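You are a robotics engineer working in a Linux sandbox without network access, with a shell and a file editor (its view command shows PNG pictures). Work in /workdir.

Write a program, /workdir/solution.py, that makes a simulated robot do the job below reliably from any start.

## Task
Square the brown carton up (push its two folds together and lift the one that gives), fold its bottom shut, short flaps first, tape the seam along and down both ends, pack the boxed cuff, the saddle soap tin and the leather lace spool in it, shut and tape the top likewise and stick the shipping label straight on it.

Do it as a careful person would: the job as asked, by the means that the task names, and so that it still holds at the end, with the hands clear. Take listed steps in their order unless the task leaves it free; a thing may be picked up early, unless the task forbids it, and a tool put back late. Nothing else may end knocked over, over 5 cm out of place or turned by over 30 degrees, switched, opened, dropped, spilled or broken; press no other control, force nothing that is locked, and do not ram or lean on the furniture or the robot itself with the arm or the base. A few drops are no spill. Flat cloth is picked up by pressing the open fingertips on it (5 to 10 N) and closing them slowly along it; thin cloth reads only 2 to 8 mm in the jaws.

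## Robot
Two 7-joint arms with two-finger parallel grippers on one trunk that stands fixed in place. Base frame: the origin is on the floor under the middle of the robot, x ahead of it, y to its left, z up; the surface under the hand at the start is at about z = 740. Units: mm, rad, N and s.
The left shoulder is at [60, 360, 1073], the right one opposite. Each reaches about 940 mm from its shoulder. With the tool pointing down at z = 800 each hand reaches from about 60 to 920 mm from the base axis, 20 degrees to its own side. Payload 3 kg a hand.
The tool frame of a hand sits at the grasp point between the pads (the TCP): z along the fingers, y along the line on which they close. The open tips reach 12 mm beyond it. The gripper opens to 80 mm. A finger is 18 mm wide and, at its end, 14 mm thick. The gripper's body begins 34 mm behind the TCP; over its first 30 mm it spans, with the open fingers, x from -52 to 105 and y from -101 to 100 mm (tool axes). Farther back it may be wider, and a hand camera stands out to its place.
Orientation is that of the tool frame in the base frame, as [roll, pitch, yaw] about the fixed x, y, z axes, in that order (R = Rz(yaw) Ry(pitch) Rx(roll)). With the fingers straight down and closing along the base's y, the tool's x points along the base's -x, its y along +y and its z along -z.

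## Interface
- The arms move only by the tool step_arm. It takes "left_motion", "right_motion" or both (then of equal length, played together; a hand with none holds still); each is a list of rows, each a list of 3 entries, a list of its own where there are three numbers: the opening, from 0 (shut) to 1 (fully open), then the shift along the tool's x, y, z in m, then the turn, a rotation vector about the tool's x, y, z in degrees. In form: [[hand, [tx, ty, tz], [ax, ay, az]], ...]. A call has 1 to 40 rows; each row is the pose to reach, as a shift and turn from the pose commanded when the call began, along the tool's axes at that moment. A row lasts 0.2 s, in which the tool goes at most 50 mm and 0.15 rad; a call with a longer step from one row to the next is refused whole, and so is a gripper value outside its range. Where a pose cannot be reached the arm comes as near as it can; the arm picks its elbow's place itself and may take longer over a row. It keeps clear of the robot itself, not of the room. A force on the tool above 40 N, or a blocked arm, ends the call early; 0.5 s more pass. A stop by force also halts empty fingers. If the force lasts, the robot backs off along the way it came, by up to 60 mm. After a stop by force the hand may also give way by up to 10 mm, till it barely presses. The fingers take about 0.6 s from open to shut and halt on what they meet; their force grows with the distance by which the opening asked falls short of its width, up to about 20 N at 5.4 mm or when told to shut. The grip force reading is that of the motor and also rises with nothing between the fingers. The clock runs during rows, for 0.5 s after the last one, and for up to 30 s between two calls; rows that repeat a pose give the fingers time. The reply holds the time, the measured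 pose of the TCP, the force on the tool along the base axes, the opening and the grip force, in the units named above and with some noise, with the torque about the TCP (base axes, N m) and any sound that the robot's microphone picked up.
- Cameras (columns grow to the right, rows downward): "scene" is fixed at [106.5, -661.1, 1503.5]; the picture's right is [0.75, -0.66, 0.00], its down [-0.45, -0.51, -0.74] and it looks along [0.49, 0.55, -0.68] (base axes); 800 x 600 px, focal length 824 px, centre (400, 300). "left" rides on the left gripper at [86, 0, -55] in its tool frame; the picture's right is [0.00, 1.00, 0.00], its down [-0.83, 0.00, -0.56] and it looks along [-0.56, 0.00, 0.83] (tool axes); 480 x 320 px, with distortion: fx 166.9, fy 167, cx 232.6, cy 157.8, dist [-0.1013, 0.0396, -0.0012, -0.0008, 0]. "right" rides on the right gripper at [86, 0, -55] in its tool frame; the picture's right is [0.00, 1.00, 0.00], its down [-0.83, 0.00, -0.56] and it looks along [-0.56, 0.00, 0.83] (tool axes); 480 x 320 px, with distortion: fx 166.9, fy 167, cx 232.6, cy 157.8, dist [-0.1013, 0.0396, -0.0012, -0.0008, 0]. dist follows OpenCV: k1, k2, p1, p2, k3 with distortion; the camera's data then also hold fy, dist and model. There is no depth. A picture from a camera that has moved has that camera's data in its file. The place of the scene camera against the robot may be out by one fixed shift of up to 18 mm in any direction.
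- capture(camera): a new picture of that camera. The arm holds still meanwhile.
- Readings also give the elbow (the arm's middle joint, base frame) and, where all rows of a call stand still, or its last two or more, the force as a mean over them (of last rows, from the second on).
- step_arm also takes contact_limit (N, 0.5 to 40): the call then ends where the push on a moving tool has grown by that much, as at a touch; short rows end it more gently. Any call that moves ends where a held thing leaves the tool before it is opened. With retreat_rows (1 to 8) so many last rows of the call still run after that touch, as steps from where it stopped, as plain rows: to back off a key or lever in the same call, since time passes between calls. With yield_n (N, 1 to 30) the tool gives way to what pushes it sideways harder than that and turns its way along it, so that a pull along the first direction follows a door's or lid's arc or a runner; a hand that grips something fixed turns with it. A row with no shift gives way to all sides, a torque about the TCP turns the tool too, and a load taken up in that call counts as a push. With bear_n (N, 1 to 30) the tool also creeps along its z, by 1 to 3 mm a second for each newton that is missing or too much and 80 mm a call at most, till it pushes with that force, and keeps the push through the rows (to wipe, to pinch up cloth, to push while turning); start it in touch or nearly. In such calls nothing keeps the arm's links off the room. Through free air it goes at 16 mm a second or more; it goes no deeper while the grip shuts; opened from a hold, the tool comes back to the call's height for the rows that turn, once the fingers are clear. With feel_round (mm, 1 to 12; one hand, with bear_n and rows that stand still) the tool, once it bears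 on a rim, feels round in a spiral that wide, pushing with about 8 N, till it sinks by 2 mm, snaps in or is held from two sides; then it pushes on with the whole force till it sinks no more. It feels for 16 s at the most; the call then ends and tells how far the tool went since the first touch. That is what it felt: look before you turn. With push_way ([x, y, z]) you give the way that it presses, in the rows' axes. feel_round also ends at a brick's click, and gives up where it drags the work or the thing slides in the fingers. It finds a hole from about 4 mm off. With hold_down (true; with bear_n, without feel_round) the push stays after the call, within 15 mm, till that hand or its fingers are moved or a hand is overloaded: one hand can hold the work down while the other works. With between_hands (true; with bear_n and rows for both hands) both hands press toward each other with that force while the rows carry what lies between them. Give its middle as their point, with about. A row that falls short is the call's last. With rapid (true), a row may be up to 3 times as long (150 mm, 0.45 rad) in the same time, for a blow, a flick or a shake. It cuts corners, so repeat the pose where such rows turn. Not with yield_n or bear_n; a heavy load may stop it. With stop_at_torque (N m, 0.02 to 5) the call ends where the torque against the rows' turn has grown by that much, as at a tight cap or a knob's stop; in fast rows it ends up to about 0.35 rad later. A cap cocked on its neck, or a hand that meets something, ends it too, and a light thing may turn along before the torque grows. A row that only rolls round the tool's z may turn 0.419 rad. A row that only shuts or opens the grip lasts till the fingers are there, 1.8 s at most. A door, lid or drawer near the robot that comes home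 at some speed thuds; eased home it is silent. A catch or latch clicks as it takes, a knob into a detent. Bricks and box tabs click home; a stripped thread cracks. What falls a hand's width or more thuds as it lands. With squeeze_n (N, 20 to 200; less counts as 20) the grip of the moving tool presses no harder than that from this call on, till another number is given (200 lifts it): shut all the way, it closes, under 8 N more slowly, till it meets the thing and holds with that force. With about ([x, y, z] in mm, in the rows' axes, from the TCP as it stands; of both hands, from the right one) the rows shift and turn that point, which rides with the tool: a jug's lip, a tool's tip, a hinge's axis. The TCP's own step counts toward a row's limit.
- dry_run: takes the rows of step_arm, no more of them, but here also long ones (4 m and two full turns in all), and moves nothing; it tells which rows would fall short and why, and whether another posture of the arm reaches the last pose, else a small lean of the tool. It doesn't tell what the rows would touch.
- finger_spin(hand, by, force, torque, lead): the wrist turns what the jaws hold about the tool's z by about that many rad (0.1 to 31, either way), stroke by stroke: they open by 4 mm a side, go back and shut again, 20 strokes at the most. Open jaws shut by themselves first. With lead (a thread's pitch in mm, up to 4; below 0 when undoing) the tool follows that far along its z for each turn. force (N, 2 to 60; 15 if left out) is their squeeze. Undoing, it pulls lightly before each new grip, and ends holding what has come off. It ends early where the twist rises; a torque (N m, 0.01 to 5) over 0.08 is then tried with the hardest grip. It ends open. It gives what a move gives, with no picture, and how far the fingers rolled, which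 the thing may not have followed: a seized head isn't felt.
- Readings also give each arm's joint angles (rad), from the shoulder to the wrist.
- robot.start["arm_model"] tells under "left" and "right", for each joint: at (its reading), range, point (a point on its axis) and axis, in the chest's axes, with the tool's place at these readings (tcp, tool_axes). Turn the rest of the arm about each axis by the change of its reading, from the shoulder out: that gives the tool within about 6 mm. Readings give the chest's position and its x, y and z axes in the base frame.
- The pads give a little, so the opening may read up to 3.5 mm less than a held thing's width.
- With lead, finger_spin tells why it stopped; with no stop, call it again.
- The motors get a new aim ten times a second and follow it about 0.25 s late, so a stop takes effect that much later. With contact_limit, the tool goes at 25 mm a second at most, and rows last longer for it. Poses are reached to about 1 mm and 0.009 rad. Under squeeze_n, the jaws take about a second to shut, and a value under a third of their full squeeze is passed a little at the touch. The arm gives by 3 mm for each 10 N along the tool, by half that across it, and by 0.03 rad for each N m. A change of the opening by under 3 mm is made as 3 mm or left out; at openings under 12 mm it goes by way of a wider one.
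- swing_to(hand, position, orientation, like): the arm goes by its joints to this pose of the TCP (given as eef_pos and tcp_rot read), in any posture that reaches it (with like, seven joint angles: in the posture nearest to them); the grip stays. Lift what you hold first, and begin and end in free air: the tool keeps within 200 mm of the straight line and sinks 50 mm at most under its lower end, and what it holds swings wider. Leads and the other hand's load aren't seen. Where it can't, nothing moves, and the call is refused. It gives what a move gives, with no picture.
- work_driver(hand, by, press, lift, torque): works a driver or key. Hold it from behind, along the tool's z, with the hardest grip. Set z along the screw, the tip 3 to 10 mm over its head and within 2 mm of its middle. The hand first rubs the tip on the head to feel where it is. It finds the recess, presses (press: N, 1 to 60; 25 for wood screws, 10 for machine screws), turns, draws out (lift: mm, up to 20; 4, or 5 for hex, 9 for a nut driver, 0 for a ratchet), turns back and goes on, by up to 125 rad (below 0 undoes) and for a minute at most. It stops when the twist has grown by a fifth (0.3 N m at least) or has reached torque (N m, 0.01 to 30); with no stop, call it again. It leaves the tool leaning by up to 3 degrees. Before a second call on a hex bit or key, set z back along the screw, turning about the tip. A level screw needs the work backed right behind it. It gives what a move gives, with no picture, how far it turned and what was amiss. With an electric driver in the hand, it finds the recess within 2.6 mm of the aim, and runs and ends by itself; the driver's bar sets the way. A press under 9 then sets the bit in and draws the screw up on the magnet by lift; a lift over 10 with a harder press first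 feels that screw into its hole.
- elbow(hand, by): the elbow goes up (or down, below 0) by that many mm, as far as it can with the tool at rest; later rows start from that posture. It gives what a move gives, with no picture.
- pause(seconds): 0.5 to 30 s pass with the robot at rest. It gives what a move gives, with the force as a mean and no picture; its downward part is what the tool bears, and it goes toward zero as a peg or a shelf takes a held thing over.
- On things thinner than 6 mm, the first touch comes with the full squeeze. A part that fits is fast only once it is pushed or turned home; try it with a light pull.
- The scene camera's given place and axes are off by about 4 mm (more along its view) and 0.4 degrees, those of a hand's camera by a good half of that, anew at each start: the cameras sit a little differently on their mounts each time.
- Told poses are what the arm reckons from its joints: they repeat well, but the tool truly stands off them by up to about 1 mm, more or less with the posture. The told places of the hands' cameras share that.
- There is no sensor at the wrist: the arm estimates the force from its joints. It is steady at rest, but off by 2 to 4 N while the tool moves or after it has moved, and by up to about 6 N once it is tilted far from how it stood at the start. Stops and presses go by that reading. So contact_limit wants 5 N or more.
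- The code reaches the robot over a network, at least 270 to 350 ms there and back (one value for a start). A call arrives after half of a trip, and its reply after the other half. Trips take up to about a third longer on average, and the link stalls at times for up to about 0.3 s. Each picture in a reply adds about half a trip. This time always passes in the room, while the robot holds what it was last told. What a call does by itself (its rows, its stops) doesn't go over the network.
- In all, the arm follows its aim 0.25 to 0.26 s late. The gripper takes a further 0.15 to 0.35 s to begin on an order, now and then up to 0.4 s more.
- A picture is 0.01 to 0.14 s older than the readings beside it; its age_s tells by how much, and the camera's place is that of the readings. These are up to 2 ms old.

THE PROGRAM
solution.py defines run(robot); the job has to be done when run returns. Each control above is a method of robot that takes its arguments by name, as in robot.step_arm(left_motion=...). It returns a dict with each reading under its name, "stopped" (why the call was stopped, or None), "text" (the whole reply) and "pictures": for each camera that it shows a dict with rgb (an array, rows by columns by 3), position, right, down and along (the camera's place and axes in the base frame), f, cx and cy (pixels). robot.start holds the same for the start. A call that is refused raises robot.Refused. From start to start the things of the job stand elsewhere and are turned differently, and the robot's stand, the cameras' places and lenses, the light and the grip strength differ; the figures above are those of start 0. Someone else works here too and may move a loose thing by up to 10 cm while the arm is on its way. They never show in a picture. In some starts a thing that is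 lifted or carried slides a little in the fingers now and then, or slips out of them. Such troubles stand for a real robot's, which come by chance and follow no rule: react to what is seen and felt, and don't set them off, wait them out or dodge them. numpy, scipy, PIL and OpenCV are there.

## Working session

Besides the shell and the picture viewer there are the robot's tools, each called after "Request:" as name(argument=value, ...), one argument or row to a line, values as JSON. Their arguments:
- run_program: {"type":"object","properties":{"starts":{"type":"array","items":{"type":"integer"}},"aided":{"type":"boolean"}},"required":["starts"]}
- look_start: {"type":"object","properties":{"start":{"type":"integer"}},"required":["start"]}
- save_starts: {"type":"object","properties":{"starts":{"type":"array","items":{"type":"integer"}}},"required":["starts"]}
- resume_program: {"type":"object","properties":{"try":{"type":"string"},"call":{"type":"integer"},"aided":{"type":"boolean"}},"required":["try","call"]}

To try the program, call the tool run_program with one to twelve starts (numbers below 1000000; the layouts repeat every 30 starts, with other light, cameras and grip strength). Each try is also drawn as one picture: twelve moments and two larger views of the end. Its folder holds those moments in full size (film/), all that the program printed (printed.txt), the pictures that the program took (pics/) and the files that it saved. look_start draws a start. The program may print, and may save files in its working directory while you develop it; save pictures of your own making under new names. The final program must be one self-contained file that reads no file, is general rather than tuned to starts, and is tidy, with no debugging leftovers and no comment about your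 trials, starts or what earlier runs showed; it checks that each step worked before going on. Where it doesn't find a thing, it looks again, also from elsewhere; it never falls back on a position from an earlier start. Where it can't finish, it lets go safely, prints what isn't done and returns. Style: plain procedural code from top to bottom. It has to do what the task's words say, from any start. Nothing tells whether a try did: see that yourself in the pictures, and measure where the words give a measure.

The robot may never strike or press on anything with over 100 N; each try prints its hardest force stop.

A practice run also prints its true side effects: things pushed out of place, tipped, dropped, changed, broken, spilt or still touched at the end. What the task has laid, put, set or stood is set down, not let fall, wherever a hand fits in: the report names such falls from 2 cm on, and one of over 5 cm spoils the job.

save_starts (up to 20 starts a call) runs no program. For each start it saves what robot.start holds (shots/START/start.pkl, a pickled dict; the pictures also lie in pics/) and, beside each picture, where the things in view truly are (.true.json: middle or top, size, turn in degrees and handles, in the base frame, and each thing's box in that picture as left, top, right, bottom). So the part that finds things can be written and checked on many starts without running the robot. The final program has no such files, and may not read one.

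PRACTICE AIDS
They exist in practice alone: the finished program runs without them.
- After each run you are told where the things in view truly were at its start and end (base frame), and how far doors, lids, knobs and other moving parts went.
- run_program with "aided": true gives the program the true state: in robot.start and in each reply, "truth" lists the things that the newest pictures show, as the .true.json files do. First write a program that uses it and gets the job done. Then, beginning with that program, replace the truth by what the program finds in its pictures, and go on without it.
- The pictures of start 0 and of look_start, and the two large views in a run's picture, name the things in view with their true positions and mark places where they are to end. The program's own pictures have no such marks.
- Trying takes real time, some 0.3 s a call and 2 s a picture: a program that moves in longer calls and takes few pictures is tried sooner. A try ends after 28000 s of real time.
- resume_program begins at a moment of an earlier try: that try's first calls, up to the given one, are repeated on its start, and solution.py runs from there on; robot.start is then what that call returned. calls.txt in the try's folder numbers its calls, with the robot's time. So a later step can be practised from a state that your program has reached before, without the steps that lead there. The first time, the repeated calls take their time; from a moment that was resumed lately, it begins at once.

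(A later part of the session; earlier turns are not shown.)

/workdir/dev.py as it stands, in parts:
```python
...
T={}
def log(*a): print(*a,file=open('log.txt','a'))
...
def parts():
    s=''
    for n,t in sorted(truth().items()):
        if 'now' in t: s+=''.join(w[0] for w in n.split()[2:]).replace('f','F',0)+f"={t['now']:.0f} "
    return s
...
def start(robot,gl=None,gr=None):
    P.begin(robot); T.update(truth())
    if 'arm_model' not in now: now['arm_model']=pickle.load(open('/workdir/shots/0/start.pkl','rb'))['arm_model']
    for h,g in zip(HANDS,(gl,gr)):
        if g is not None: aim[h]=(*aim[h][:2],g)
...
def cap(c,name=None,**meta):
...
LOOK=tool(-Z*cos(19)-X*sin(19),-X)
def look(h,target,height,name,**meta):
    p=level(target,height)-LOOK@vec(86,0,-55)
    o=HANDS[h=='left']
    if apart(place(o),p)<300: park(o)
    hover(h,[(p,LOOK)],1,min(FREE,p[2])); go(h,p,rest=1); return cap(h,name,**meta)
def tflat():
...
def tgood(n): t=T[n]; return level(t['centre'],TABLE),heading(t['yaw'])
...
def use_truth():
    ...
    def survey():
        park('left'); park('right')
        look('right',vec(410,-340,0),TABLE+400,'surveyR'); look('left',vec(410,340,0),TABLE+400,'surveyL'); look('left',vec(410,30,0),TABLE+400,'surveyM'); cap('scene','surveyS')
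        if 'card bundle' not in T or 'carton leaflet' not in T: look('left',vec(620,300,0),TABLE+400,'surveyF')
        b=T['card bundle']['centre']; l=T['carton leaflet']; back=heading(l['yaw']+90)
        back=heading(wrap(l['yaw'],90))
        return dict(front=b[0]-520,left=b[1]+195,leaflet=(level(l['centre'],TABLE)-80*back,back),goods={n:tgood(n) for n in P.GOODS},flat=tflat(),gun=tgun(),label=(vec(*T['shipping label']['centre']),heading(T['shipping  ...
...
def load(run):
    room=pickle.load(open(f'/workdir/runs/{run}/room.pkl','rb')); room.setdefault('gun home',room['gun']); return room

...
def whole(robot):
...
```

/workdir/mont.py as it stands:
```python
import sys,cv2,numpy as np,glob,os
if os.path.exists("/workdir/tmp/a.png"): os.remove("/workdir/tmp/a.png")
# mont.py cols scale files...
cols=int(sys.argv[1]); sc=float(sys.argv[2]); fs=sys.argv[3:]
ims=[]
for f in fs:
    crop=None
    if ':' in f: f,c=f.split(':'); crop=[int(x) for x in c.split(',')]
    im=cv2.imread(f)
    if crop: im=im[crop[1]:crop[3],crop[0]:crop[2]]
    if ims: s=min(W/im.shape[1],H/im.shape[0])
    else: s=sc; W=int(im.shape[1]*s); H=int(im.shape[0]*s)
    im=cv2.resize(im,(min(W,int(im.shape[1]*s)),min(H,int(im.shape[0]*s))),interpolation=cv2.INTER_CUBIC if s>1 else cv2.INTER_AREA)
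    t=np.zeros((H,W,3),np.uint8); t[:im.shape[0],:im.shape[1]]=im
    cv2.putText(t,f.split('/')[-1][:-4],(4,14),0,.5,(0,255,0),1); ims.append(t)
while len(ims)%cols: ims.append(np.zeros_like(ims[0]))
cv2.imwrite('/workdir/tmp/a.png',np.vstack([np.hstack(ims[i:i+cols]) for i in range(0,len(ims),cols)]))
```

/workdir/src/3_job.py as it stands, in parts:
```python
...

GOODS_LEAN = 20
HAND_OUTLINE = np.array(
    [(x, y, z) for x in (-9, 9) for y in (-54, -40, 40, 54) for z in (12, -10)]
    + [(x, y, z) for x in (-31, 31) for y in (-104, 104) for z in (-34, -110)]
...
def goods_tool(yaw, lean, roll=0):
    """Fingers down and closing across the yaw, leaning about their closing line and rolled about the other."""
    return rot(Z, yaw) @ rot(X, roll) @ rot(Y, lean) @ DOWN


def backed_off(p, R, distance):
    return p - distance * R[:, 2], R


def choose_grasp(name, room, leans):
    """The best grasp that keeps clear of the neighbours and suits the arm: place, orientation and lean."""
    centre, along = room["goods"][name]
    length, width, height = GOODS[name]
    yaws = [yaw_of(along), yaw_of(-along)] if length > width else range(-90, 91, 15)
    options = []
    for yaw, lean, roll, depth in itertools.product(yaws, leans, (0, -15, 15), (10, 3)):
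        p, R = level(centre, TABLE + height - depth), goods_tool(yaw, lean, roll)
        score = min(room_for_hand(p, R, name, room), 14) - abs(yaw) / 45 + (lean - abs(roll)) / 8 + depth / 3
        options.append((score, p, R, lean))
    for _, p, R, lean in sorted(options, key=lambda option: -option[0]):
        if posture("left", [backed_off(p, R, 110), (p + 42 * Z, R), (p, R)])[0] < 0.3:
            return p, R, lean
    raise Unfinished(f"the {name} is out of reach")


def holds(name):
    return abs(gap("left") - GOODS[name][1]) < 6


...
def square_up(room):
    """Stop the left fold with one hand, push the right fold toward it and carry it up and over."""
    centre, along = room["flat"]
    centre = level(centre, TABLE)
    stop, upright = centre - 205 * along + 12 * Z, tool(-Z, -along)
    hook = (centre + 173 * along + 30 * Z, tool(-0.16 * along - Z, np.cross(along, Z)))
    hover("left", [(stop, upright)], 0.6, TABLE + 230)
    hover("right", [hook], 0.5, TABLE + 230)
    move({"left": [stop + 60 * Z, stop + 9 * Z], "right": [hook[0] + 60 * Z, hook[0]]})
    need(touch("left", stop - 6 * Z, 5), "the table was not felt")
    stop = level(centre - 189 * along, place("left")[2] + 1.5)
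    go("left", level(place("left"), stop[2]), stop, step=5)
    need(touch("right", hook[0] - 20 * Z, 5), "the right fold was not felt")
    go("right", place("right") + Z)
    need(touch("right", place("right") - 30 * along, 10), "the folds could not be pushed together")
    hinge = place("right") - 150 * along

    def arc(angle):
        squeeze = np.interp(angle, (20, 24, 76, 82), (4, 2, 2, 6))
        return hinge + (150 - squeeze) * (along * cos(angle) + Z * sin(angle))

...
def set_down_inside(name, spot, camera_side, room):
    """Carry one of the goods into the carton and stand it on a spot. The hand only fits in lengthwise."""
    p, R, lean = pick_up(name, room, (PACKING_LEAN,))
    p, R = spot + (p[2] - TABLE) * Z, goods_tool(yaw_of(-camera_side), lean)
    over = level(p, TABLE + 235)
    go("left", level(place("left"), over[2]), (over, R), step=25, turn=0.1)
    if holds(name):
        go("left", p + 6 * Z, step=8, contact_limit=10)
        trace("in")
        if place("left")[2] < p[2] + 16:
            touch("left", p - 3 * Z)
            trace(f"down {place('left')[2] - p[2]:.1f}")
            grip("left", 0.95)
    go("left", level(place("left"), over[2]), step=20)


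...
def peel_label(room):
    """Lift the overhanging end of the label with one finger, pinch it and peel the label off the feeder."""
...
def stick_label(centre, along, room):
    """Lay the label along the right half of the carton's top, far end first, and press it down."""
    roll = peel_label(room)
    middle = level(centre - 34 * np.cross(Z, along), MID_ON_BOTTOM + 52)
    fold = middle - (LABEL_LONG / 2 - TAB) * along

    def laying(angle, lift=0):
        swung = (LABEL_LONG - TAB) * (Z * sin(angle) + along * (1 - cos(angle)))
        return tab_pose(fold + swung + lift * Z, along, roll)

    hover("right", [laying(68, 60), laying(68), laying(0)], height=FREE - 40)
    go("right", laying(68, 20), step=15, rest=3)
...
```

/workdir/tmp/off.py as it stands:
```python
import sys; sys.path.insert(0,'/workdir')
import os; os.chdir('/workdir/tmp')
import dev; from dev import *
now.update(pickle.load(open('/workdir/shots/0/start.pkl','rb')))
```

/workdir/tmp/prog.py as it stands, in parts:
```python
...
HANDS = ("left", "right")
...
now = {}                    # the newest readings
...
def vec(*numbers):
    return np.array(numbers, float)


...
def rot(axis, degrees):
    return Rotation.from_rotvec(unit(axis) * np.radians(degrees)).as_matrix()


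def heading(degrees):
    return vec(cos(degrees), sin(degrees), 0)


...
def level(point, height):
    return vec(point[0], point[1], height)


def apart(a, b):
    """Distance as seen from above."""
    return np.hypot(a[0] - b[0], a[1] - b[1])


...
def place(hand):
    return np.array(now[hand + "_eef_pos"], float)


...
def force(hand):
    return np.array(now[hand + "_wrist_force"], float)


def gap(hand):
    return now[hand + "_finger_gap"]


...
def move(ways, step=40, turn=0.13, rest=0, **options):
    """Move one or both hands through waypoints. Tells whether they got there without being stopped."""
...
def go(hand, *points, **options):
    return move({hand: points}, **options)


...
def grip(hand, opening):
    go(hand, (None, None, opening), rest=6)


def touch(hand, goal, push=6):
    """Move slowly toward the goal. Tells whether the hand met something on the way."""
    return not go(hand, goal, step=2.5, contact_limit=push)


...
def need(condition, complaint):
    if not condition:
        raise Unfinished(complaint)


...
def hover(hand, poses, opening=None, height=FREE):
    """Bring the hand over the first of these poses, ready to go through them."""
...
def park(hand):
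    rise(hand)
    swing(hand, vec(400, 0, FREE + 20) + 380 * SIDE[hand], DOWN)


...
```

View /workdir/tmp/a.png

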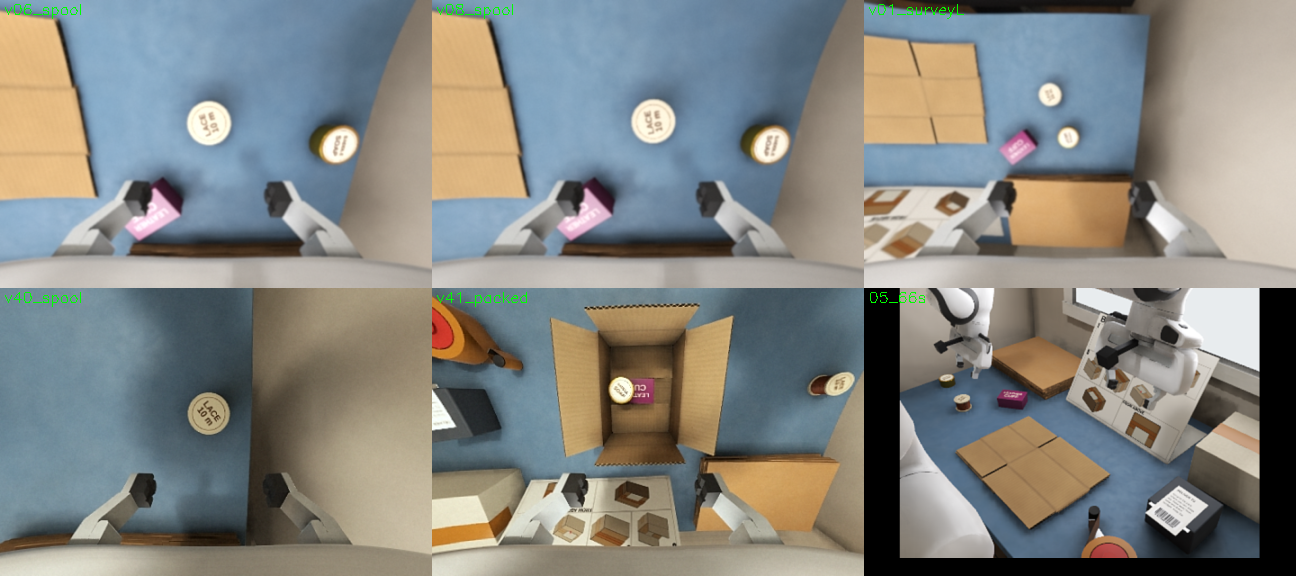

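```bash
cd /workdir && cat > solution.py <<'E'
import sys; sys.path.insert(0,'/workdir'); import dev; from dev import *
def run(robot):
    start(robot,1,1); use_truth()
    for depth,lean in ((10,20),(3,20),(6,28),(14,28),(18,28),(10,28)):
        cap('left'); c,_=tgood('leather lace spool')
        p,R=level(c,TABLE+36-depth),goods_tool(0,lean)
        go('left',backed_off(p,R,55)); go('left',p,step=12,contact_limit=10); grip('left',0)
        g=gap('left'); go('left',p+12*Z,step=15,rest=1); cap('left',f'd{depth}')
        print(depth,lean,g,gap('left'),now['left_finger_force'],T['leather lace spool']['centre'],T['leather lace spool'].get('tilt'),p.round())
        go('left',p,step=4); grip('left',1); go('left',backed_off(p,R,110))
E
sed -n 28,34p runs/078_start6/calls.txt; python3 -c "
import json; d=json.load(open('runs/078_start6/v06_spool.json')); print([t for t in d['truth'] if 'spool' in t['name'] or 'tin' in t['name']])"
```

```text
28 43.3 s step_arm
29 44.9 s swing_to
30 46.5 s step_arm
31 46.9 s capture
32 48.4 s step_arm
33 51.4 s step_arm
34 54.2 s step_arm
[{'name': 'saddle soap tin', 'centre': [426.0, 458.0, 753.0], 'size': [54.0, 54.0, 27.0], 'yaw': 0.0, 'tilt': 0, 'foot_top_z': [740.0, 767.0]}, {'name': 'leather lace spool', 'centre': [398.0, 284.0, 758.0], 'size': [50.0, 50.0, 36.0], 'yaw': -162.0, 'tilt': 0, 'foot_top_z': [740.0, 776.0]}]
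```

Request:
resume_program(
  try="078_start6",
  call=40,
  aided=true,
)

```text
start 6: the program ran to its end; ended at 155 s after 54 calls; force stops 0; side effects: none; picture: runs/079_start6/film.png
truly, at the start (base frame, mm): brown carton middle [400.0, -5.0, 742.0], turned -90.0 degrees; boxed cuff middle [530.0, 195.0, 758.0], turned -54.0 degrees; brown carton inside top [355.0, -5.0, 818.0], turned -90.0 degrees; saddle soap tin middle [503.0, 327.0, 753.0], turned 15.0 degrees; leather lace spool middle [398.0, 284.0, 758.0], turned -162.0 degrees; shipping label middle [510.0, -465.0, 815.0], turned -90.0 degrees; carton leaflet middle [769.0, -115.0, 873.0], turned -90.0 degrees; card bundle middle [740.0, 325.0, 761.0], turned -90.0 degrees; brown carton back top flap middle [489.0, -155.0, 751.0], turned to 0.0 degrees (shut 90.0, open 0.0); brown carton right top flap middle [485.0, -185.0, 744.0], turned to -0.0 degrees (shut 90.0, open 0.0); brown carton front top flap middle [489.0, -5.0, 742.0], turned to 0.0 degrees (shut 90.0, open 0.0); brown carton back wall middle [400.0, -155.0, 751.0], turned to 178.0 degrees (shut 90.0, open 0.0); brown carton left top flap middle [485.0, 25.0, 748.0], turned to 0.0 degrees (shut 90.0, open 0.0); brown carton right wall middle [400.0, -185.0, 744.0], turned to 2.0 degrees (shut 90.0, open 0.0); label feeder middle [536.0, -465.0, 777.0], turned -90.0 degrees; brown carton left wall middle [400.0, 25.0, 748.0], turned to 2.0 degrees (shut 90.0, open 0.0)
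truly, at the end (base frame, mm): brown carton middle [400.0, -5.0, 742.0], turned -90.0 degrees; boxed cuff middle [530.0, 195.0, 758.0], turned -54.0 degrees; brown carton inside top [355.0, -5.0, 818.0], turned -90.0 degrees; saddle soap tin middle [426.0, 458.0, 753.0], turned 0.0 degrees; leather lace spool middle [397.0, 268.0, 758.0], turned -151.0 degrees; shipping label middle [510.0, -465.0, 815.0], turned -90.0 degrees; brown carton left top flap middle [485.0, 25.0, 748.0], turned to 0.0 degrees (shut 90.0, open 0.0); brown carton left wall middle [400.0, 25.0, 748.0], turned to 2.0 degrees (shut 90.0, open 0.0); brown carton left bottom flap middle [315.0, 25.0, 748.0], turned to 0.0 degrees (shut 90.0, open 0.0); brown carton front top flap middle [489.0, -5.0, 742.0], turned to 0.0 degrees (shut 90.0, open 0.0); card bundle middle [740.0, 325.0, 761.0], turned -90.0 degrees; label feeder middle [536.0, -465.0, 777.0], turned -90.0 degrees; brown carton front bottom flap middle [311.0, -5.0, 742.0], turned to 0.0 degrees (shut 90.0, open 0.0); red tape gun middle [340.0, -481.0, 769.0], turned 90.0 degrees; brown carton right top flap middle [485.0, -185.0, 744.0], turned to -0.0 degrees (shut 90.0, open 0.0); brown carton right wall middle [400.0, -185.0, 744.0], turned to 2.0 degrees (shut 90.0, open 0.0)
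truly, parts that move: brown carton back top flap turns from 90 (shut) to 0 (open) degrees: 0 at the start, 0 to 0 on the way, 0 at the end; brown carton right top flap turns from 90 (shut) to 0 (open) degrees: -0 at the start, -0 to -0 on the way, -0 at the end; brown carton front top flap turns from 90 (shut) to 0 (open) degrees: 0 at the start, 0 to 0 on the way, 0 at the end; brown carton back wall turns from 90 (shut) to 0 (open) degrees: 178 at the start, 178 to 178 on the way, 178 at the end; brown carton left top flap turns from 90 (shut) to 0 (open) degrees: 0 at the start, 0 to 0 on the way, 0 at the end; brown carton right wall turns from 90 (shut) to 0 (open) degrees: 2 at the start, 2 to 2 on the way, 2 at the end; brown carton left wall turns from 90 (shut) to 0 (open) degrees: 2 at the start, 2 to 2 on the way, 2 at the end; brown carton back bottom flap turns from 90 (shut) to 0 (open) degrees: 0 at the start, 0 to 0 on the way, 0 at the end
10 20 42.6 42.6 35.5 [398.0, 284.0, 771.0] 0 [398. 284. 766.]
3 20 48.5 48.5 35.0 [399.0, 268.0, 770.0] 0 [399. 268. 773.]
6 28 48.9 48.9 35.4 [398.0, 268.0, 770.0] 0 [399. 268. 770.]
14 28 42.2 42.2 35.0 [398.0, 268.0, 770.0] 0 [398. 268. 762.]
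18 28 42.4 42.4 33.9 [397.0, 268.0, 770.0] 0 [398. 268. 758.]
10 28 48.3 48.1 34.7 [396.0, 268.0, 770.0] 0 [396. 268. 766.]
```

```bash
cd /workdir
python3 - <<'E'
import re
s=open('src/3_job.py').read()
s=s.replace("""    length, width, height = GOODS[name]
    yaws =""","""    (length, width, height), depths = GOODS[name], DEPTHS[name]
    yaws =""")
s=s.replace("(0, -15, 15), (10, 3)):","(0, -15, 15), depths):")
s=s.replace("GOODS_LEAN = 20\n","""GOODS_LEAN = 20
DEPTHS = {"boxed cuff": (10, 3), "saddle soap tin": (10, 3), "leather lace spool": (17, 3)}
""")
s=s.replace("""    return abs(gap("left") - GOODS[name][1]) < 6""","""    return -11 < gap("left") - GOODS[name][1] < 4""")
s=s.replace("""    move({"left": [stop + 60 * Z, stop + 9 * Z], "right": [hook[0] + 60 * Z, hook[0]]})
    need(touch("left", stop - 6 * Z, 5), "the table was not felt")
    stop = level(centre - 189 * along, place("left")[2] + 1.5)
    go("left", level(place("left"), stop[2]), stop, step=5)
""","""    move({"left": [stop + 60 * Z, stop + 12 * Z], "right": [hook[0] + 60 * Z, hook[0]]})
    go("left", stop, stop + 16 * along, step=5)
    stop = stop + 16 * along
""")
s=s.replace("stop, upright = centre - 205 * along + 12 * Z,","stop, upright = centre - 205 * along + 13.5 * Z,")
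s=s.replace("""    go("left", level(place("left"), over[2]), (over, R), step=25, turn=0.1)
    if holds(name):""","""    beside = level(over + 260 * Y, place("left")[2])
    if go("left", beside, level(beside, over[2]), (over, R), step=25, turn=0.1) and holds(name):""")
s=s.replace("""    roll = peel_label(room)
    middle""","""    park("left")
    roll = peel_label(room)
    middle""")
open('src/3_job.py','w').write(s)
s=open('dev.py').read()
s=s.replace("""def look(h,target,height,name,**meta):
    p=level(target,height)-LOOK@vec(86,0,-55)
    o=HANDS[h=='left']
    if apart(place(o),p)<300: park(o)
    hover(h,[(p,LOOK)],1,""","""def look(h,target,height,name,yaw=0,**meta):
    R=rot(Z,yaw)@LOOK; p=level(target,height)-R@vec(86,0,-55)
    o=HANDS[h=='left']
    if apart(place(o),p)<300: park(o)
    hover(h,[(p,R)],1,""")
s=s.replace("""        b=T['card bundle']""","""        for h,n in (('right','shipping label'),('left','leather lace spool')):
            c=vec(*T[n]['centre'])
            for yaw in (0,-90,90): look(h,c,c[2]+240,'calib'+h[0],yaw); log('calib',h,yaw,vec(*now[h+'_joint angles']).round(1))
        b=T['card bundle']""")
open('dev.py','w').write(s)
E
cat > solution.py <<'E'
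import sys; sys.path.insert(0,'/workdir'); import dev; from dev import *
def run(robot):
    dev.whole(robot)
E
sed -i 's/^def log(\*a).*/def log(*a,**k): print(*a,file=open("log.txt","a"))/' dev.py; grep -n "print" src/*.py dev.py | cut -c1-140
```

```text
dev.py:8:def log(*a,**k): print(*a,file=open("log.txt","a"))
dev.py:33:        log('!!',st[:2]); print(f"!! [{r['t']:.0f}]",st[:2],str(r['stopped'])[:110],[b[:150] for b in bad])
```

Request:
run_program(
  starts=[1,6,41,53],
  aided=true,
)

```text
start 1: the program crashed; ended at 48 s after 32 calls; force stops 0; side effects: none; picture: runs/080_start1/film.png
truly, at the start (base frame, mm): brown carton middle [463.0, 122.0, 742.0], turned -115.0 degrees; boxed cuff middle [368.0, 339.0, 758.0], turned 144.0 degrees; brown carton inside top [423.0, 141.0, 818.0], turned -115.0 degrees; saddle soap tin middle [610.0, 279.0, 753.0], turned -47.0 degrees; leather lace spool middle [496.0, 427.0, 758.0], turned 37.0 degrees; shipping label middle [515.0, -341.0, 815.0], turned -81.0 degrees; brown carton back top flap middle [479.0, -52.0, 751.0], turned to 0.0 degrees (shut 90.0, open 0.0); brown carton front top flap middle [544.0, 84.0, 742.0], turned to 0.0 degrees (shut 90.0, open 0.0); brown carton left top flap middle [553.0, 112.0, 748.0], turned to 0.0 degrees (shut 90.0, open 0.0); brown carton back wall middle [399.0, -14.0, 751.0], turned to 178.0 degrees (shut 90.0, open 0.0); brown carton left wall middle [476.0, 149.0, 748.0], turned to 2.0 degrees (shut 90.0, open 0.0); carton leaflet middle [835.0, 0.0, 873.0], turned -87.0 degrees; brown carton back bottom flap middle [319.0, 25.0, 751.0], turned to 0.0 degrees (shut 90.0, open 0.0); card bundle middle [790.0, 475.0, 761.0], turned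 -90.0 degrees; brown carton front bottom flap middle [383.0, 160.0, 742.0], turned to 0.0 degrees (shut 90.0, open 0.0); brown carton left bottom flap middle [400.0, 185.0, 748.0], turned to 0.0 degrees (shut 90.0, open 0.0)
truly, at the end (base frame, mm): brown carton middle [463.0, 122.0, 742.0], turned -115.0 degrees; boxed cuff middle [368.0, 339.0, 758.0], turned 144.0 degrees; brown carton inside top [423.0, 141.0, 818.0], turned -115.0 degrees; saddle soap tin middle [610.0, 279.0, 753.0], turned -47.0 degrees; leather lace spool middle [496.0, 427.0, 758.0], turned 37.0 degrees; shipping label middle [515.0, -341.0, 815.0], turned -81.0 degrees; label feeder middle [541.0, -337.0, 777.0], turned -81.0 degrees; red tape gun middle [380.0, -329.0, 769.0], turned 93.0 degrees; brown carton back top flap middle [479.0, -52.0, 751.0], turned to 0.0 degrees (shut 90.0, open 0.0); card bundle middle [790.0, 475.0, 761.0], turned -90.0 degrees; brown carton left bottom flap middle [400.0, 185.0, 748.0], turned to 0.0 degrees (shut 90.0, open 0.0); brown carton back wall middle [399.0, -14.0, 751.0], turned to 178.0 degrees (shut 90.0, open 0.0); taped parcel middle [820.0, -390.0, 800.0], turned -87.0 degrees; brown carton left wall middle [476.0, 149.0, 748.0], turned to 2.0 degrees (shut 90.0, open 0.0); brown carton front bottom flap middle [383.0, 160.0, 742.0], turned to 0.0 degrees (shut 90.0, open 0.0); brown carton left top flap middle [553.0, 112.0, 748.0], turned to 0.0 degrees (shut 90.0, open 0.0)
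truly, parts that move: brown carton back top flap turns from 90 (shut) to 0 (open) degrees: 0 at the start, 0 to 0 on the way, 0 at the end; brown carton front top flap turns from 90 (shut) to 0 (open) degrees: 0 at the start, 0 to 0 on the way, 0 at the end; brown carton left top flap turns from 90 (shut) to 0 (open) degrees: 0 at the start, 0 to 0 on the way, 0 at the end; brown carton back wall turns from 90 (shut) to 0 (open) degrees: 178 at the start, 178 to 178 on the way, 178 at the end; brown carton left wall turns from 90 (shut) to 0 (open) degrees: 2 at the start, 2 to 2 on the way, 2 at the end; brown carton back bottom flap turns from 90 (shut) to 0 (open) degrees: 0 at the start, 0 to 0 on the way, 0 at the end; brown carton front bottom flap turns from 90 (shut) to 0 (open) degrees: 0 at the start, 0 to 0 on the way, 0 at the end; brown carton left bottom flap turns from 90 (shut) to 0 (open) degrees: 0 at the start, 0 to 0 on the way, 0 at the end
Traceback (most recent call last):
  File "solution.py", line 3, in run
    dev.whole(robot)
    ~~~~~~~~~^^^^^^^
  File "/workdir/dev.py", line 123, in whole
    start(robot); use_truth(); room=P.survey(); goal=plan(room); save(room)
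                                    ~~~~~~~~^^
  File "/workdir/dev.py", line 89, in survey
    return dict(front=b[0]-520,left=b[1]+195,leaflet=(level(l['centre'],TABLE)-80*back,back),goods={n:tgood(n) for n in P.GOODS},flat=tflat(),gun=tgun(),label=(vec(*T['shipping label']['centre']),heading(T['shipping label']['yaw']+90)))
                                                                                                                                      ~~~~~^^
  File "/workdir/dev.py", line 58, in tflat
    t=truth()['brown carton inside']; u=heading(t['yaw']); return level(t['top'],TABLE)+75*u+44.5*np.cross(Z,u),u
      ~~~~~~~^^^^^^^^^^^^^^^^^^^^^^^
KeyError: 'brown carton inside'

start 6: the program crashed; ended at 268 s after 138 calls; force stops 0; side effects: none; picture: runs/080_start6/film.png
truly, at the start (base frame, mm): brown carton middle [400.0, -5.0, 742.0], turned -90.0 degrees; boxed cuff middle [530.0, 195.0, 758.0], turned -54.0 degrees; brown carton inside top [355.0, -5.0, 818.0], turned -90.0 degrees; saddle soap tin middle [503.0, 327.0, 753.0], turned 15.0 degrees; leather lace spool middle [398.0, 284.0, 758.0], turned -162.0 degrees; shipping label middle [510.0, -465.0, 815.0], turned -90.0 degrees; carton leaflet middle [769.0, -115.0, 873.0], turned -90.0 degrees; card bundle middle [740.0, 325.0, 761.0], turned -90.0 degrees; brown carton back top flap middle [489.0, -155.0, 751.0], turned to 0.0 degrees (shut 90.0, open 0.0); brown carton right top flap middle [485.0, -185.0, 744.0], turned to -0.0 degrees (shut 90.0, open 0.0); brown carton front top flap middle [489.0, -5.0, 742.0], turned to 0.0 degrees (shut 90.0, open 0.0); brown carton back wall middle [400.0, -155.0, 751.0], turned to 178.0 degrees (shut 90.0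, open 0.0); brown carton left top flap middle [485.0, 25.0, 748.0], turned to 0.0 degrees (shut 90.0, open 0.0); brown carton right wall middle [400.0, -185.0, 744.0], turned to 2.0 degrees (shut 90.0, open 0.0); label feeder middle [536.0, -465.0, 777.0], turned -90.0 degrees; brown carton left wall middle [400.0, 25.0, 748.0], turned to 2.0 degrees (shut 90.0, open 0.0)
truly, at the end (base frame, mm): boxed cuff middle [544.0, 457.0, 758.0], turned 0.0 degrees; brown carton inside top [363.0, 141.0, 818.0], turned -93.0 degrees; saddle soap tin middle [425.0, 458.0, 753.0], turned 0.0 degrees; leather lace spool middle [305.0, 458.0, 758.0], turned -162.0 degrees; shipping label middle [510.0, -465.0, 815.0], turned -90.0 degrees; red tape gun middle [340.0, -481.0, 769.0], turned 90.0 degrees; label feeder middle [536.0, -465.0, 777.0], turned -90.0 degrees; brown carton back top flap middle [489.0, -5.0, 803.0], turned to 0.0 degrees (shut 90.0, open 0.0); brown carton back wall middle [400.0, 0.0, 803.0], turned to 157.3 degrees (shut 90.0, open 0.0); brown carton left top flap middle [494.0, 170.0, 774.0], turned to 0.0 degrees (shut 90.0, open 0.0); brown carton right top flap middle [483.0, -41.0, 771.0], turned to -0.0 degrees (shut 90.0, open 0.0); brown carton back bottom flap middle [311.0, 5.0, 803.0], turned to 0.0 degrees (shut 90.0, open 0.0)
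truly, parts that move: brown carton back top flap turns from 90 (shut) to 0 (open) degrees: 0 at the start, 0 to 0 on the way, 0 at the end; brown carton right top flap turns from 90 (shut) to 0 (open) degrees: -0 at the start, -0 to -0 on the way, -0 at the end; brown carton front top flap turns from 90 (shut) to 0 (open) degrees: 0 at the start, 0 to 0.2 on the way, 0.2 at the end; brown carton back wall turns from 90 (shut) to 0 (open) degrees: 178 at the start, 92 to 178 on the way, 157.3 at the end; brown carton left top flap turns from 90 (shut) to 0 (open) degrees: 0 at the start, 0 to 0 on the way, 0 at the end; brown carton right wall turns from 90 (shut) to 0 (open) degrees: 2 at the start, 2 to 88.1 on the way, 22.7 at the end; brown carton left wall turns from 90 (shut) to 0 (open) degrees: 2 at the start, 2 to 88.1 on the way, 22.7 at the end; brown carton back bottom flap turns from 90 (shut) to 0 (open) degrees: 0 at the start, 0 to 0 on the way, 0 at the end
!! [195] ['square_up:453'] stopped in row 8 (left hand): the arm was blocked; the commanded pose is now the measured one []
!! [221] ['rise:247', 'hover:265'] stopped in row 2 (left hand): the arm was blocked; the commanded pose is now the measured one []
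Traceback (most recent call last):
  File "solution.py", line 3, in run
    dev.whole(robot)
    ~~~~~~~~~^^^^^^^
  File "/workdir/dev.py", line 125, in whole
    c,u=stand_bottom_up(c,u,room['spot']); c,u=shut_and_tape(c,u,MID_ON_FLAPS,room,0); slide_gun(room,room['gun home']); save(room)
        ~~~~~~~~~~~~~~~^^^^^^^^^^^^^^^^^^
  File "prog.py", line 514, in stand_bottom_up
    state, centre, along = find_box(("lying", "standing"), centre, along)
                           ~~~~~~~~^^^^^^^^^^^^^^^^^^^^^^^^^^^^^^^^^^^^^^
  File "/workdir/dev.py", line 94, in find_box
    look('left',centre,mid+330,states[0],mid=mid,guess=[centre,along]); go('left',place('left')+90*Z,rest=1); cap('left',states[0]+' high',mid=mid,guess=[centre,along]); ps=parts(); c,u,z=tbox(); u=u*np.sign(u@along)
                                                                                                                                                                                            ~~~~^^
  File "/workdir/dev.py", line 74, in tbox
    else: raise Exception('walls unseen '+str(list(t)))
          ^^^^^^^^^^^^^^^^^^^^^^^^^^^^^^^^^^^^^^^^^^^^^
Exception: walls unseen ['boxed cuff', 'brown carton inside', 'saddle soap tin', 'leather lace spool', 'shipping label', 'red tape gun', 'label feeder', 'brown carton back top flap', 'brown carton back wall', 'brown carton left top flap', 'brown carton right top flap', 'brown carton back bottom flap']

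start 41: the program ran to its end; ended at 1291 s after 564 calls; force stops 0; side effects: none; picture: runs/080_start41/film.png
truly, at the start (base frame, mm): boxed cuff middle [485.0, 183.0, 758.0], turned -171.0 degrees; brown carton inside top [486.0, 26.0, 818.0], turned -162.0 degrees; saddle soap tin middle [403.0, 265.0, 753.0], turned -158.0 degrees; leather lace spool middle [463.0, 357.0, 758.0], turned -100.0 degrees; shipping label middle [510.0, -365.0, 815.0], turned -90.0 degrees; label feeder middle [536.0, -365.0, 777.0], turned -90.0 degrees; brown carton left top flap middle [554.0, -88.0, 748.0], turned to 0.0 degrees (shut 90.0, open 0.0); brown carton front top flap middle [527.0, -101.0, 742.0], turned to 0.0 degrees (shut 90.0, open 0.0); carton leaflet middle [769.0, -15.0, 873.0], turned -90.0 degrees; brown carton back top flap middle [384.0, -147.0, 751.0], turned to 0.0 degrees (shut 90.0, open 0.0); brown carton left wall middle [528.0, -8.0, 748.0], turned to 2.0 degrees (shut 90.0, open 0.0); brown carton back wall middle [357.0, -63.0, 751.0], turned to 178.0 degrees (shut 90.0, open 0.0); taped parcel middle [770.0, -440.0, 800.0], turned -87.0 degrees; red tape gun middle [340.0, -381.0, 769.0], turned 90.0 degrees; brown carton right wall middle [328.0, -72.0, 744.0], turned to 2.0 degrees (shut 90.0, open 0.0); brown carton left bottom flap middle [502.0, 73.0, 748.0], turned to 0.0 degrees (shut 90.0, open 0.0)
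truly, at the end (base frame, mm): brown carton middle [495.0, -7.0, 792.0], turned -180.0 degrees; shipping label middle [496.0, 35.0, 845.0], turned -91.0 degrees; red tape gun middle [342.0, -379.0, 769.0], turned 90.0 degrees; label feeder middle [536.0, -365.0, 777.0], turned -90.0 degrees; brown carton back top flap middle [488.0, 108.0, 843.0], turned to 90.2 degrees (shut 90.0, open 0.0); brown carton back wall middle [488.0, 146.0, 792.0], turned to 92.5 degrees (shut 90.0, open 0.0); brown carton right top flap middle [423.0, 71.0, 838.0], turned to 91.7 degrees (shut 90.0, open 0.0); brown carton left top flap middle [560.0, 69.0, 839.0], turned to 90.0 degrees (shut 90.0, open 0.0); brown carton right wall middle [385.0, 69.0, 792.0], turned to 87.5 degrees (shut 90.0, open 0.0); brown carton front top flap middle [495.0, 31.0, 843.0], turned to 90.3 degrees (shut 90.0, open 0.0)
truly, parts that move: brown carton left top flap turns from 90 (shut) to 0 (open) degrees: 0 at the start, -1.1 to 148.9 on the way, 90 at the end; brown carton front top flap turns from 90 (shut) to 0 (open) degrees: 0 at the start, -66.6 to 90.3 on the way, 90.3 at the end; brown carton back top flap turns from 90 (shut) to 0 (open) degrees: 0 at the start, -65.7 to 90.4 on the way, 90.2 at the end; brown carton left wall turns from 90 (shut) to 0 (open) degrees: 2 at the start, 2 to 135 on the way, 87.5 at the end; brown carton back wall turns from 90 (shut) to 0 (open) degrees: 178 at the start, 45 to 178 on the way, 92.5 at the end; brown carton right wall turns from 90 (shut) to 0 (open) degrees: 2 at the start, 2 to 135 on the way, 87.5 at the end; brown carton left bottom flap turns from 90 (shut) to 0 (open) degrees: 0 at the start, 0 to 153.4 on the way, 89.8 at the end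; brown carton front bottom flap turns from 90 (shut) to 0 (open) degrees: 0 at the start, 0 to 90.4 on the way, 90 at the end

start 53: the program ran to its end; ended at 1277 s after 567 calls; force stops 0; side effects: none; picture: runs/080_start53/film.png
truly, at the start (base frame, mm): brown carton middle [442.0, 138.0, 742.0], turned -85.0 degrees; boxed cuff middle [390.0, 311.0, 758.0], turned 36.0 degrees; brown carton inside top [397.0, 134.0, 818.0], turned -85.0 degrees; saddle soap tin middle [502.0, 407.0, 753.0], turned -148.0 degrees; leather lace spool middle [630.0, 117.0, 758.0], turned -30.0 degrees; shipping label middle [572.0, -224.0, 815.0], turned -108.0 degrees; brown carton back top flap middle [543.0, -5.0, 751.0], turned to 0.0 degrees (shut 90.0, open 0.0); brown carton back wall middle [454.0, -12.0, 751.0], turned to 178.0 degrees (shut 90.0, open 0.0); label feeder middle [597.0, -232.0, 777.0], turned -108.0 degrees; brown carton back bottom flap middle [366.0, -19.0, 751.0], turned to 0.0 degrees (shut 90.0, open 0.0); brown carton left wall middle [439.0, 168.0, 748.0], turned to 2.0 degrees (shut 90.0, open 0.0); brown carton left top flap middle [524.0, 175.0, 748.0], turned to 0.0 degrees (shut 90.0, open 0.0); brown carton left bottom flap middle [355.0, 161.0, 748.0], turned to 0.0 degrees (shut 90.0, open 0.0); brown carton front top flap middle [530.0, 145.0, 742.0], turned to 0.0 degrees (shut 90.0, open 0.0); red tape gun middle [341.0, -286.0, 769.0], turned 91.0 degrees; brown carton front bottom flap middle [353.0, 130.0, 742.0], turned to 0.0 degrees (shut 90.0, open 0.0)
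truly, at the end (base frame, mm): brown carton middle [494.0, 118.0, 792.0], turned 180.0 degrees; shipping label middle [493.0, 162.0, 845.0], turned -90.0 degrees; brown carton back top flap middle [488.0, 233.0, 843.0], turned to 90.2 degrees (shut 90.0, open 0.0); brown carton right top flap middle [423.0, 197.0, 838.0], turned to 92.4 degrees (shut 90.0, open 0.0); brown carton back wall middle [489.0, 272.0, 792.0], turned to 92.5 degrees (shut 90.0, open 0.0); brown carton front top flap middle [494.0, 156.0, 843.0], turned to 90.3 degrees (shut 90.0, open 0.0); red tape gun middle [345.0, -286.0, 769.0], turned 88.0 degrees; brown carton right wall middle [384.0, 195.0, 792.0], turned to 87.5 degrees (shut 90.0, open 0.0); brown carton left top flap middle [560.0, 193.0, 838.0], turned to 91.4 degrees (shut 90.0, open 0.0); label feeder middle [597.0, -232.0, 777.0], turned -108.0 degrees; brown carton left wall middle [598.0, 194.0, 792.0], turned to 87.5 degrees (shut 90.0, open 0.0)
truly, parts that move: brown carton back top flap turns from 90 (shut) to 0 (open) degrees: 0 at the start, -68.4 to 90.4 on the way, 90.2 at the end; brown carton back wall turns from 90 (shut) to 0 (open) degrees: 178 at the start, 45 to 178 on the way, 92.5 at the end; brown carton back bottom flap turns from 90 (shut) to 0 (open) degrees: 0 at the start, -0.2 to 90.4 on the way, 90 at the end; brown carton left wall turns from 90 (shut) to 0 (open) degrees: 2 at the start, 2 to 135 on the way, 87.5 at the end; brown carton left top flap turns from 90 (shut) to 0 (open) degrees: 0 at the start, -1.1 to 150.8 on the way, 91.4 at the end; brown carton left bottom flap turns from 90 (shut) to 0 (open) degrees: 0 at the start, 0 to 152 on the way, 89.7 at the end; brown carton front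 top flap turns from 90 (shut) to 0 (open) degrees: 0 at the start, -65.8 to 90.4 on the way, 90.3 at the end; brown carton front bottom flap turns from 90 (shut) to 0 (open) degrees: 0 at the start, 0 to 90.4 on the way, 90 at the end
```

```bash
cd /workdir && cat runs/080_start6/log.txt | cut -c1-200; sed -n 450,456p runs/080_start6/prog.py; ls runs/080_start6/film; python3 mont.py 3 0.55 $(ls runs/080_start6/film/* | tail -6); sed -n 112,138p runs/080_start6/calls.txt | tr '\n' ';'
```

```text
calib right 0 [-0.1  0.2 -0.1  2.  -0.   1.3 -0.2]
calib right -90 [-0.3  0.  -0.1  2.3  0.4  1.   0.9]
calib right 90 [-0.  -0.1  0.   2.5 -0.5  0.8 -1.3]
calib left 0 [ 0.4  0.  -0.2  2.4  0.1  1.   0.1]
calib left -90 [ 0.5 -0.2 -0.   2.7 -0.4  0.8 -0.8]
calib left 90 [-0.1 -0.3  0.1  2.9  0.6  0.7  1. ]
spot [474.  70. 740.]
cleared 123.1
flat [400. -80. 740.] -90.0
flat [395. -18. 740.] -91.0
[192] open: L e=[1, 6, 0] F=[-1, 14, -2] R e=[2, -2, 6] F=[0, -9, 14] 
!! ['square_up:453']
!! ['rise:247', 'hover:265']
[232] box lying: [398.  52.] off [ 2. -5.] yaw -91 (-91) z=785.5 bbf=0 btf=0 bw=146 ltf=0 lw=34 rtf=-0 rw=34 
[248] lost at 0: L e=[0, 1, -1] F=[-1, 2, 0] R e=[-1, -1, 0] F=[0, 0, -1] 
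    need(together([(giving_way(a), arc(a)) for a in [*range(0, 21, 2), *range(22, 83, 3)]], step=9, rest=2),
         "the carton would not open")
    trace("open")
    go("left", place("left") - 60 * along + 150 * Z, place("left") - 90 * along + 260 * Z)
    go("right", *map(arc, [*range(86, 135, 4), 136]))
    wait(12)
    go("right", *[arc(a) + (2 if a > 92 else 11) * Z for a in range(130, 79, -5)])
00_0s.png
01_19s.png
02_32s.png
03_51s.png
04_69s.png
05_88s.png
06_116s.png
07_139s.png
08_165s.png
09_195s.png
10_241s.png
11_268s.png
112 221.3 s step_arm;113 226.7 s swing_to;114 228.6 s step_arm;115 229.8 s step_arm;116 230.2 s capture;117 231.9 s step_arm;118 232.3 s capture;119 235.4 s swing_to;120 237.1 s step_arm;121 240.6 s swing_to;122 242.4 s step_arm;123 244.9 s step_arm;124 246.9 s step_arm;125 248.5 s step_arm;126 250.1 s step_arm;127 251.8 s step_arm;128 253.2 s step_arm;129 256.6 s swing_to;130 258.0 s step_arm;131 260.8 s swing_to;132 262.6 s step_arm;133 263.9 s step_arm;134 264.2 s capture;135 266.0 s step_arm;136 266.3 s capture;137 266.8 s capture;138 267.3 s capture;
```

View /workdir/tmp/a.png

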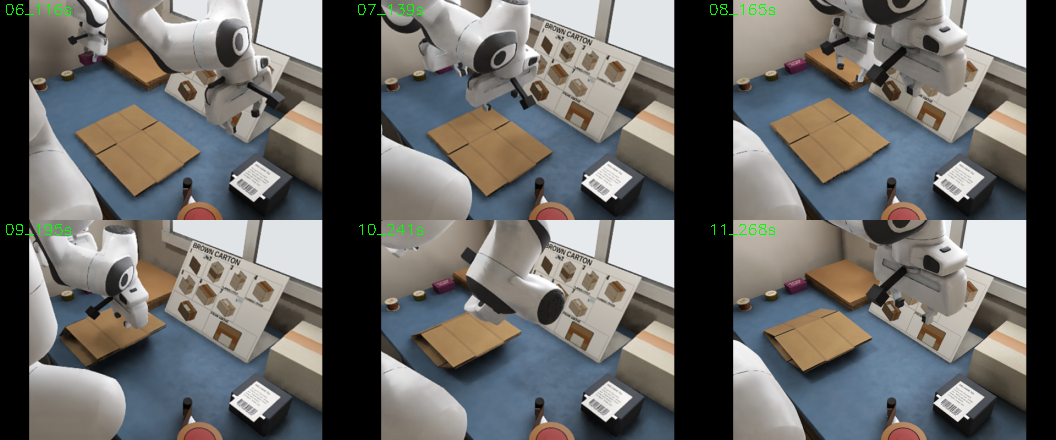

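```bash
cd /workdir && sed -n 98,112p runs/080_start6/calls.txt | tr '\n' ';'; python3 - <<'E'
import sys; sys.path.insert(0,'/workdir/tmp')
from off import *
print(np.round(now['arm_model']['left']['range'],2).tolist())
E
cat > solution.py <<'E'
import sys; sys.path.insert(0,'/workdir'); import dev; from dev import *
def run(robot):
    start(robot,0.6,0.5); along=heading(-91)
    def q(): print(place('left').round(),vec(*now['left_joint angles']).round(2),now['left_elbow'],force('left'),place('right').round(),vec(*now['right_joint angles']).round(2),parts())
    cap('scene','s'); q()
    p=place('left')
    for k in (0.25,0.5,0.75,1):
        go('left',p+k*(-60*along+150*Z)); q()
    for k in (0.33,0.66,1):
        go('left',p-60*along+150*Z+k*(-30*along+110*Z)); q()
    cap('scene','s'); cap('left','l')
E
```

```text
98 174.4 s step_arm;99 176.5 s step_arm;100 178.7 s step_arm;101 181.0 s step_arm;102 182.0 s step_arm;103 184.7 s step_arm;104 192.3 s step_arm;105 194.7 s step_arm;106 198.4 s step_arm;107 211.2 s pause;108 214.2 s step_arm;109 215.6 s step_arm;110 217.1 s step_arm;111 219.4 s swing_to;112 221.3 s step_arm;[[-2.86, 2.86], [-1.73, 1.73], [-2.86, 2.86], [0.1, 3.04], [-2.86, 2.86], [-0.58, 3.12], [-3.65, 2.08]]
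```

Request:
resume_program(
  try="080_start6",
  call=104,
  aided=true,
)

```text
start 6: the program ran to its end; ended at 205 s after 10 calls; force stops 0; side effects: none; picture: runs/081_start6/film.png
truly, at the start (base frame, mm): brown carton middle [400.0, -5.0, 742.0], turned -90.0 degrees; boxed cuff middle [530.0, 195.0, 758.0], turned -54.0 degrees; brown carton inside top [355.0, -5.0, 818.0], turned -90.0 degrees; saddle soap tin middle [503.0, 327.0, 753.0], turned 15.0 degrees; leather lace spool middle [398.0, 284.0, 758.0], turned -162.0 degrees; shipping label middle [510.0, -465.0, 815.0], turned -90.0 degrees; carton leaflet middle [769.0, -115.0, 873.0], turned -90.0 degrees; card bundle middle [740.0, 325.0, 761.0], turned -90.0 degrees; brown carton back top flap middle [489.0, -155.0, 751.0], turned to 0.0 degrees (shut 90.0, open 0.0); brown carton right top flap middle [485.0, -185.0, 744.0], turned to -0.0 degrees (shut 90.0, open 0.0); brown carton front top flap middle [489.0, -5.0, 742.0], turned to 0.0 degrees (shut 90.0, open 0.0); brown carton back wall middle [400.0, -155.0, 751.0], turned to 178.0 degrees (shut 90.0, open 0.0); brown carton left top flap middle [485.0, 25.0, 748.0], turned to 0.0 degrees (shut 90.0, open 0.0); brown carton right wall middle [400.0, -185.0, 744.0], turned to 2.0 degrees (shut 90.0, open 0.0); label feeder middle [536.0, -465.0, 777.0], turned -90.0 degrees; brown carton left wall middle [400.0, 25.0, 748.0], turned to 2.0 degrees (shut 90.0, open 0.0)
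truly, at the end (base frame, mm): boxed cuff middle [544.0, 457.0, 758.0], turned 0.0 degrees; brown carton inside top [354.0, 106.0, 818.0], turned -91.0 degrees; saddle soap tin middle [425.0, 458.0, 753.0], turned 0.0 degrees; shipping label middle [510.0, -465.0, 815.0], turned -90.0 degrees; brown carton back wall middle [397.0, -14.0, 836.0], turned to 142.9 degrees (shut 90.0, open 0.0); brown carton back bottom flap middle [308.0, -13.0, 836.0], turned to 0.0 degrees (shut 90.0, open 0.0); brown carton back top flap middle [486.0, -15.0, 836.0], turned to 0.0 degrees (shut 90.0, open 0.0); brown carton right wall middle [397.0, -61.0, 787.0], turned to 37.1 degrees (shut 90.0, open 0.0); brown carton right bottom flap middle [312.0, -59.0, 787.0], turned to 0.0 degrees (shut 90.0, open 0.0); brown carton right top flap middle [482.0, -62.0, 787.0], turned to -0.0 degrees (shut 90.0, open 0.0); brown carton left wall middle [400.0, 152.0, 790.0], turned to 37.1 degrees (shut 90.0, open 0.0); brown carton left bottom flap middle [315.0, 153.0, 790.0], turned to 0.0 degrees (shut 90.0, open 0.0); brown carton left top flap middle [484.0, 150.0, 790.0], turned to 0.0 degrees (shut 90.0, open 0.0); brown carton front bottom flap middle [310.0, 106.0, 742.0], turned to 0.1 degrees (shut 90.0, open 0.0); brown carton front top flap middle [488.0, 104.0, 742.0], turned to 0.1 degrees (shut 90.0, open 0.0); carton leaflet middle [769.0, -115.0, 873.0], turned -90.0 degrees
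truly, parts that move: brown carton back top flap turns from 90 (shut) to 0 (open) degrees: 0 at the start, 0 to 0 on the way, 0 at the end; brown carton right top flap turns from 90 (shut) to 0 (open) degrees: -0 at the start, -0 to -0 on the way, -0 at the end; brown carton front top flap turns from 90 (shut) to 0 (open) degrees: 0 at the start, 0 to 0.1 on the way, 0.1 at the end; brown carton back wall turns from 90 (shut) to 0 (open) degrees: 178 at the start, 91.9 to 178 on the way, 142.9 at the end; brown carton left top flap turns from 90 (shut) to 0 (open) degrees: 0 at the start, 0 to 0 on the way, 0 at the end; brown carton right wall turns from 90 (shut) to 0 (open) degrees: 2 at the start, 2 to 88.1 on the way, 37.1 at the end; brown carton left wall turns from 90 (shut) to 0 (open) degrees: 2 at the start, 2 to 88.1 on the way, 37.1 at the end; brown carton back bottom flap turns from 90 (shut) to 0 (open) degrees: 0 at the start, 0 to 0 on the way, 0 at the end
[399. 181. 756.] [-0.55  0.6   0.74  2.77 -0.14 -0.13 -1.35] [284.1, 431.0, 1300.0] [-1.3 13.5 -1.6] [394. -49. 908.] [ 0.68 -0.01  0.06  2.6   0.24  0.46  0.55] bbf=0 btf=0 bw=92 fbf=0 ftf=0 lbf=0 ltf=0 lw=88 rbf=0 rtf=-0 rw=88 
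[398. 191. 793.] [-0.76  0.47  0.94  2.83 -0.16 -0.01 -1.31] [241.1, 440.0, 1333.1] [-0.9 -1.1 -1.2] [394. -47. 908.] [ 0.69 -0.01  0.06  2.6   0.25  0.46  0.54] bbf=0 btf=0 bw=93 fbf=0 ftf=0 lbf=0 ltf=0 lw=87 rbf=0 rtf=-0 rw=87 
[399. 206. 832.] [-1.15  0.41  1.3   2.87 -0.18  0.12 -1.3 ] [191.9, 463.2, 1352.8] [-0.6  0.1 -1.5] [394. -47. 908.] [ 0.69 -0.01  0.06  2.6   0.25  0.46  0.54] bbf=0 btf=0 bw=93 fbf=0 ftf=0 lbf=0 ltf=0 lw=87 rbf=0 rtf=-0 rw=87 
[399. 220. 869.] [-1.57  0.43  1.68  2.89 -0.18  0.27 -1.3 ] [141.1, 483.0, 1364.2] [-0.7  0.  -0.8] [394. -47. 908.] [ 0.69 -0.01  0.06  2.6   0.25  0.46  0.54] bbf=0 btf=0 bw=93 fbf=0 ftf=0 lbf=0 ltf=0 lw=87 rbf=0 rtf=-0 rw=87 
[399. 233. 907.] [-1.87  0.53  1.93  2.89 -0.28  0.44 -1.23] [93.8, 511.1, 1360.0] [-0.7 -1.2  0. ] [394. -47. 908.] [ 0.69 -0.01  0.06  2.6   0.25  0.46  0.54] bbf=0 btf=0 bw=93 fbf=0 ftf=0 lbf=0 ltf=0 lw=87 rbf=0 rtf=-0 rw=87 
[398. 243. 944.] [-2.04  0.64  2.09  2.88 -0.3   0.59 -1.19] [53.1, 531.0, 1351.0] [ 0.1 -0.3 -1.2] [394. -47. 908.] [ 0.69 -0.01  0.06  2.6   0.25  0.46  0.54] bbf=0 btf=0 bw=93 fbf=0 ftf=0 lbf=0 ltf=0 lw=87 rbf=0 rtf=-0 rw=87 
!! [201] [] stopped in row 1 (left hand): the arm was blocked (forearm on something outside); the commanded pose is now th []
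[400. 248. 962.] [-2.12  0.66  2.18  2.86 -0.26  0.65 -1.22] [35.9, 529.1, 1351.0] [-0.2  0.1  0.1] [394. -47. 908.] [ 0.69 -0.01  0.06  2.6   0.25  0.46  0.55] bbf=0 btf=0 bw=143 fbf=0 ftf=0 lbf=0 ltf=0 lw=37 rbf=0 rtf=-0 rw=37 
!! [204] [] stopped in row 2 (left hand): the arm was blocked; the commanded pose is now the measured one []
[400. 258. 986.] [-2.21  0.7   2.28  2.84 -0.22  0.75 -1.24] [12.0, 529.0, 1349.0] [ 0.3  0.5 -0.5] [394. -46. 908.] [ 0.69 -0.01  0.06  2.6   0.25  0.46  0.55] bbf=0 btf=0 bw=143 fbf=0 ftf=0 lbf=0 ltf=0 lw=37 rbf=0 rtf=-0 rw=37
```

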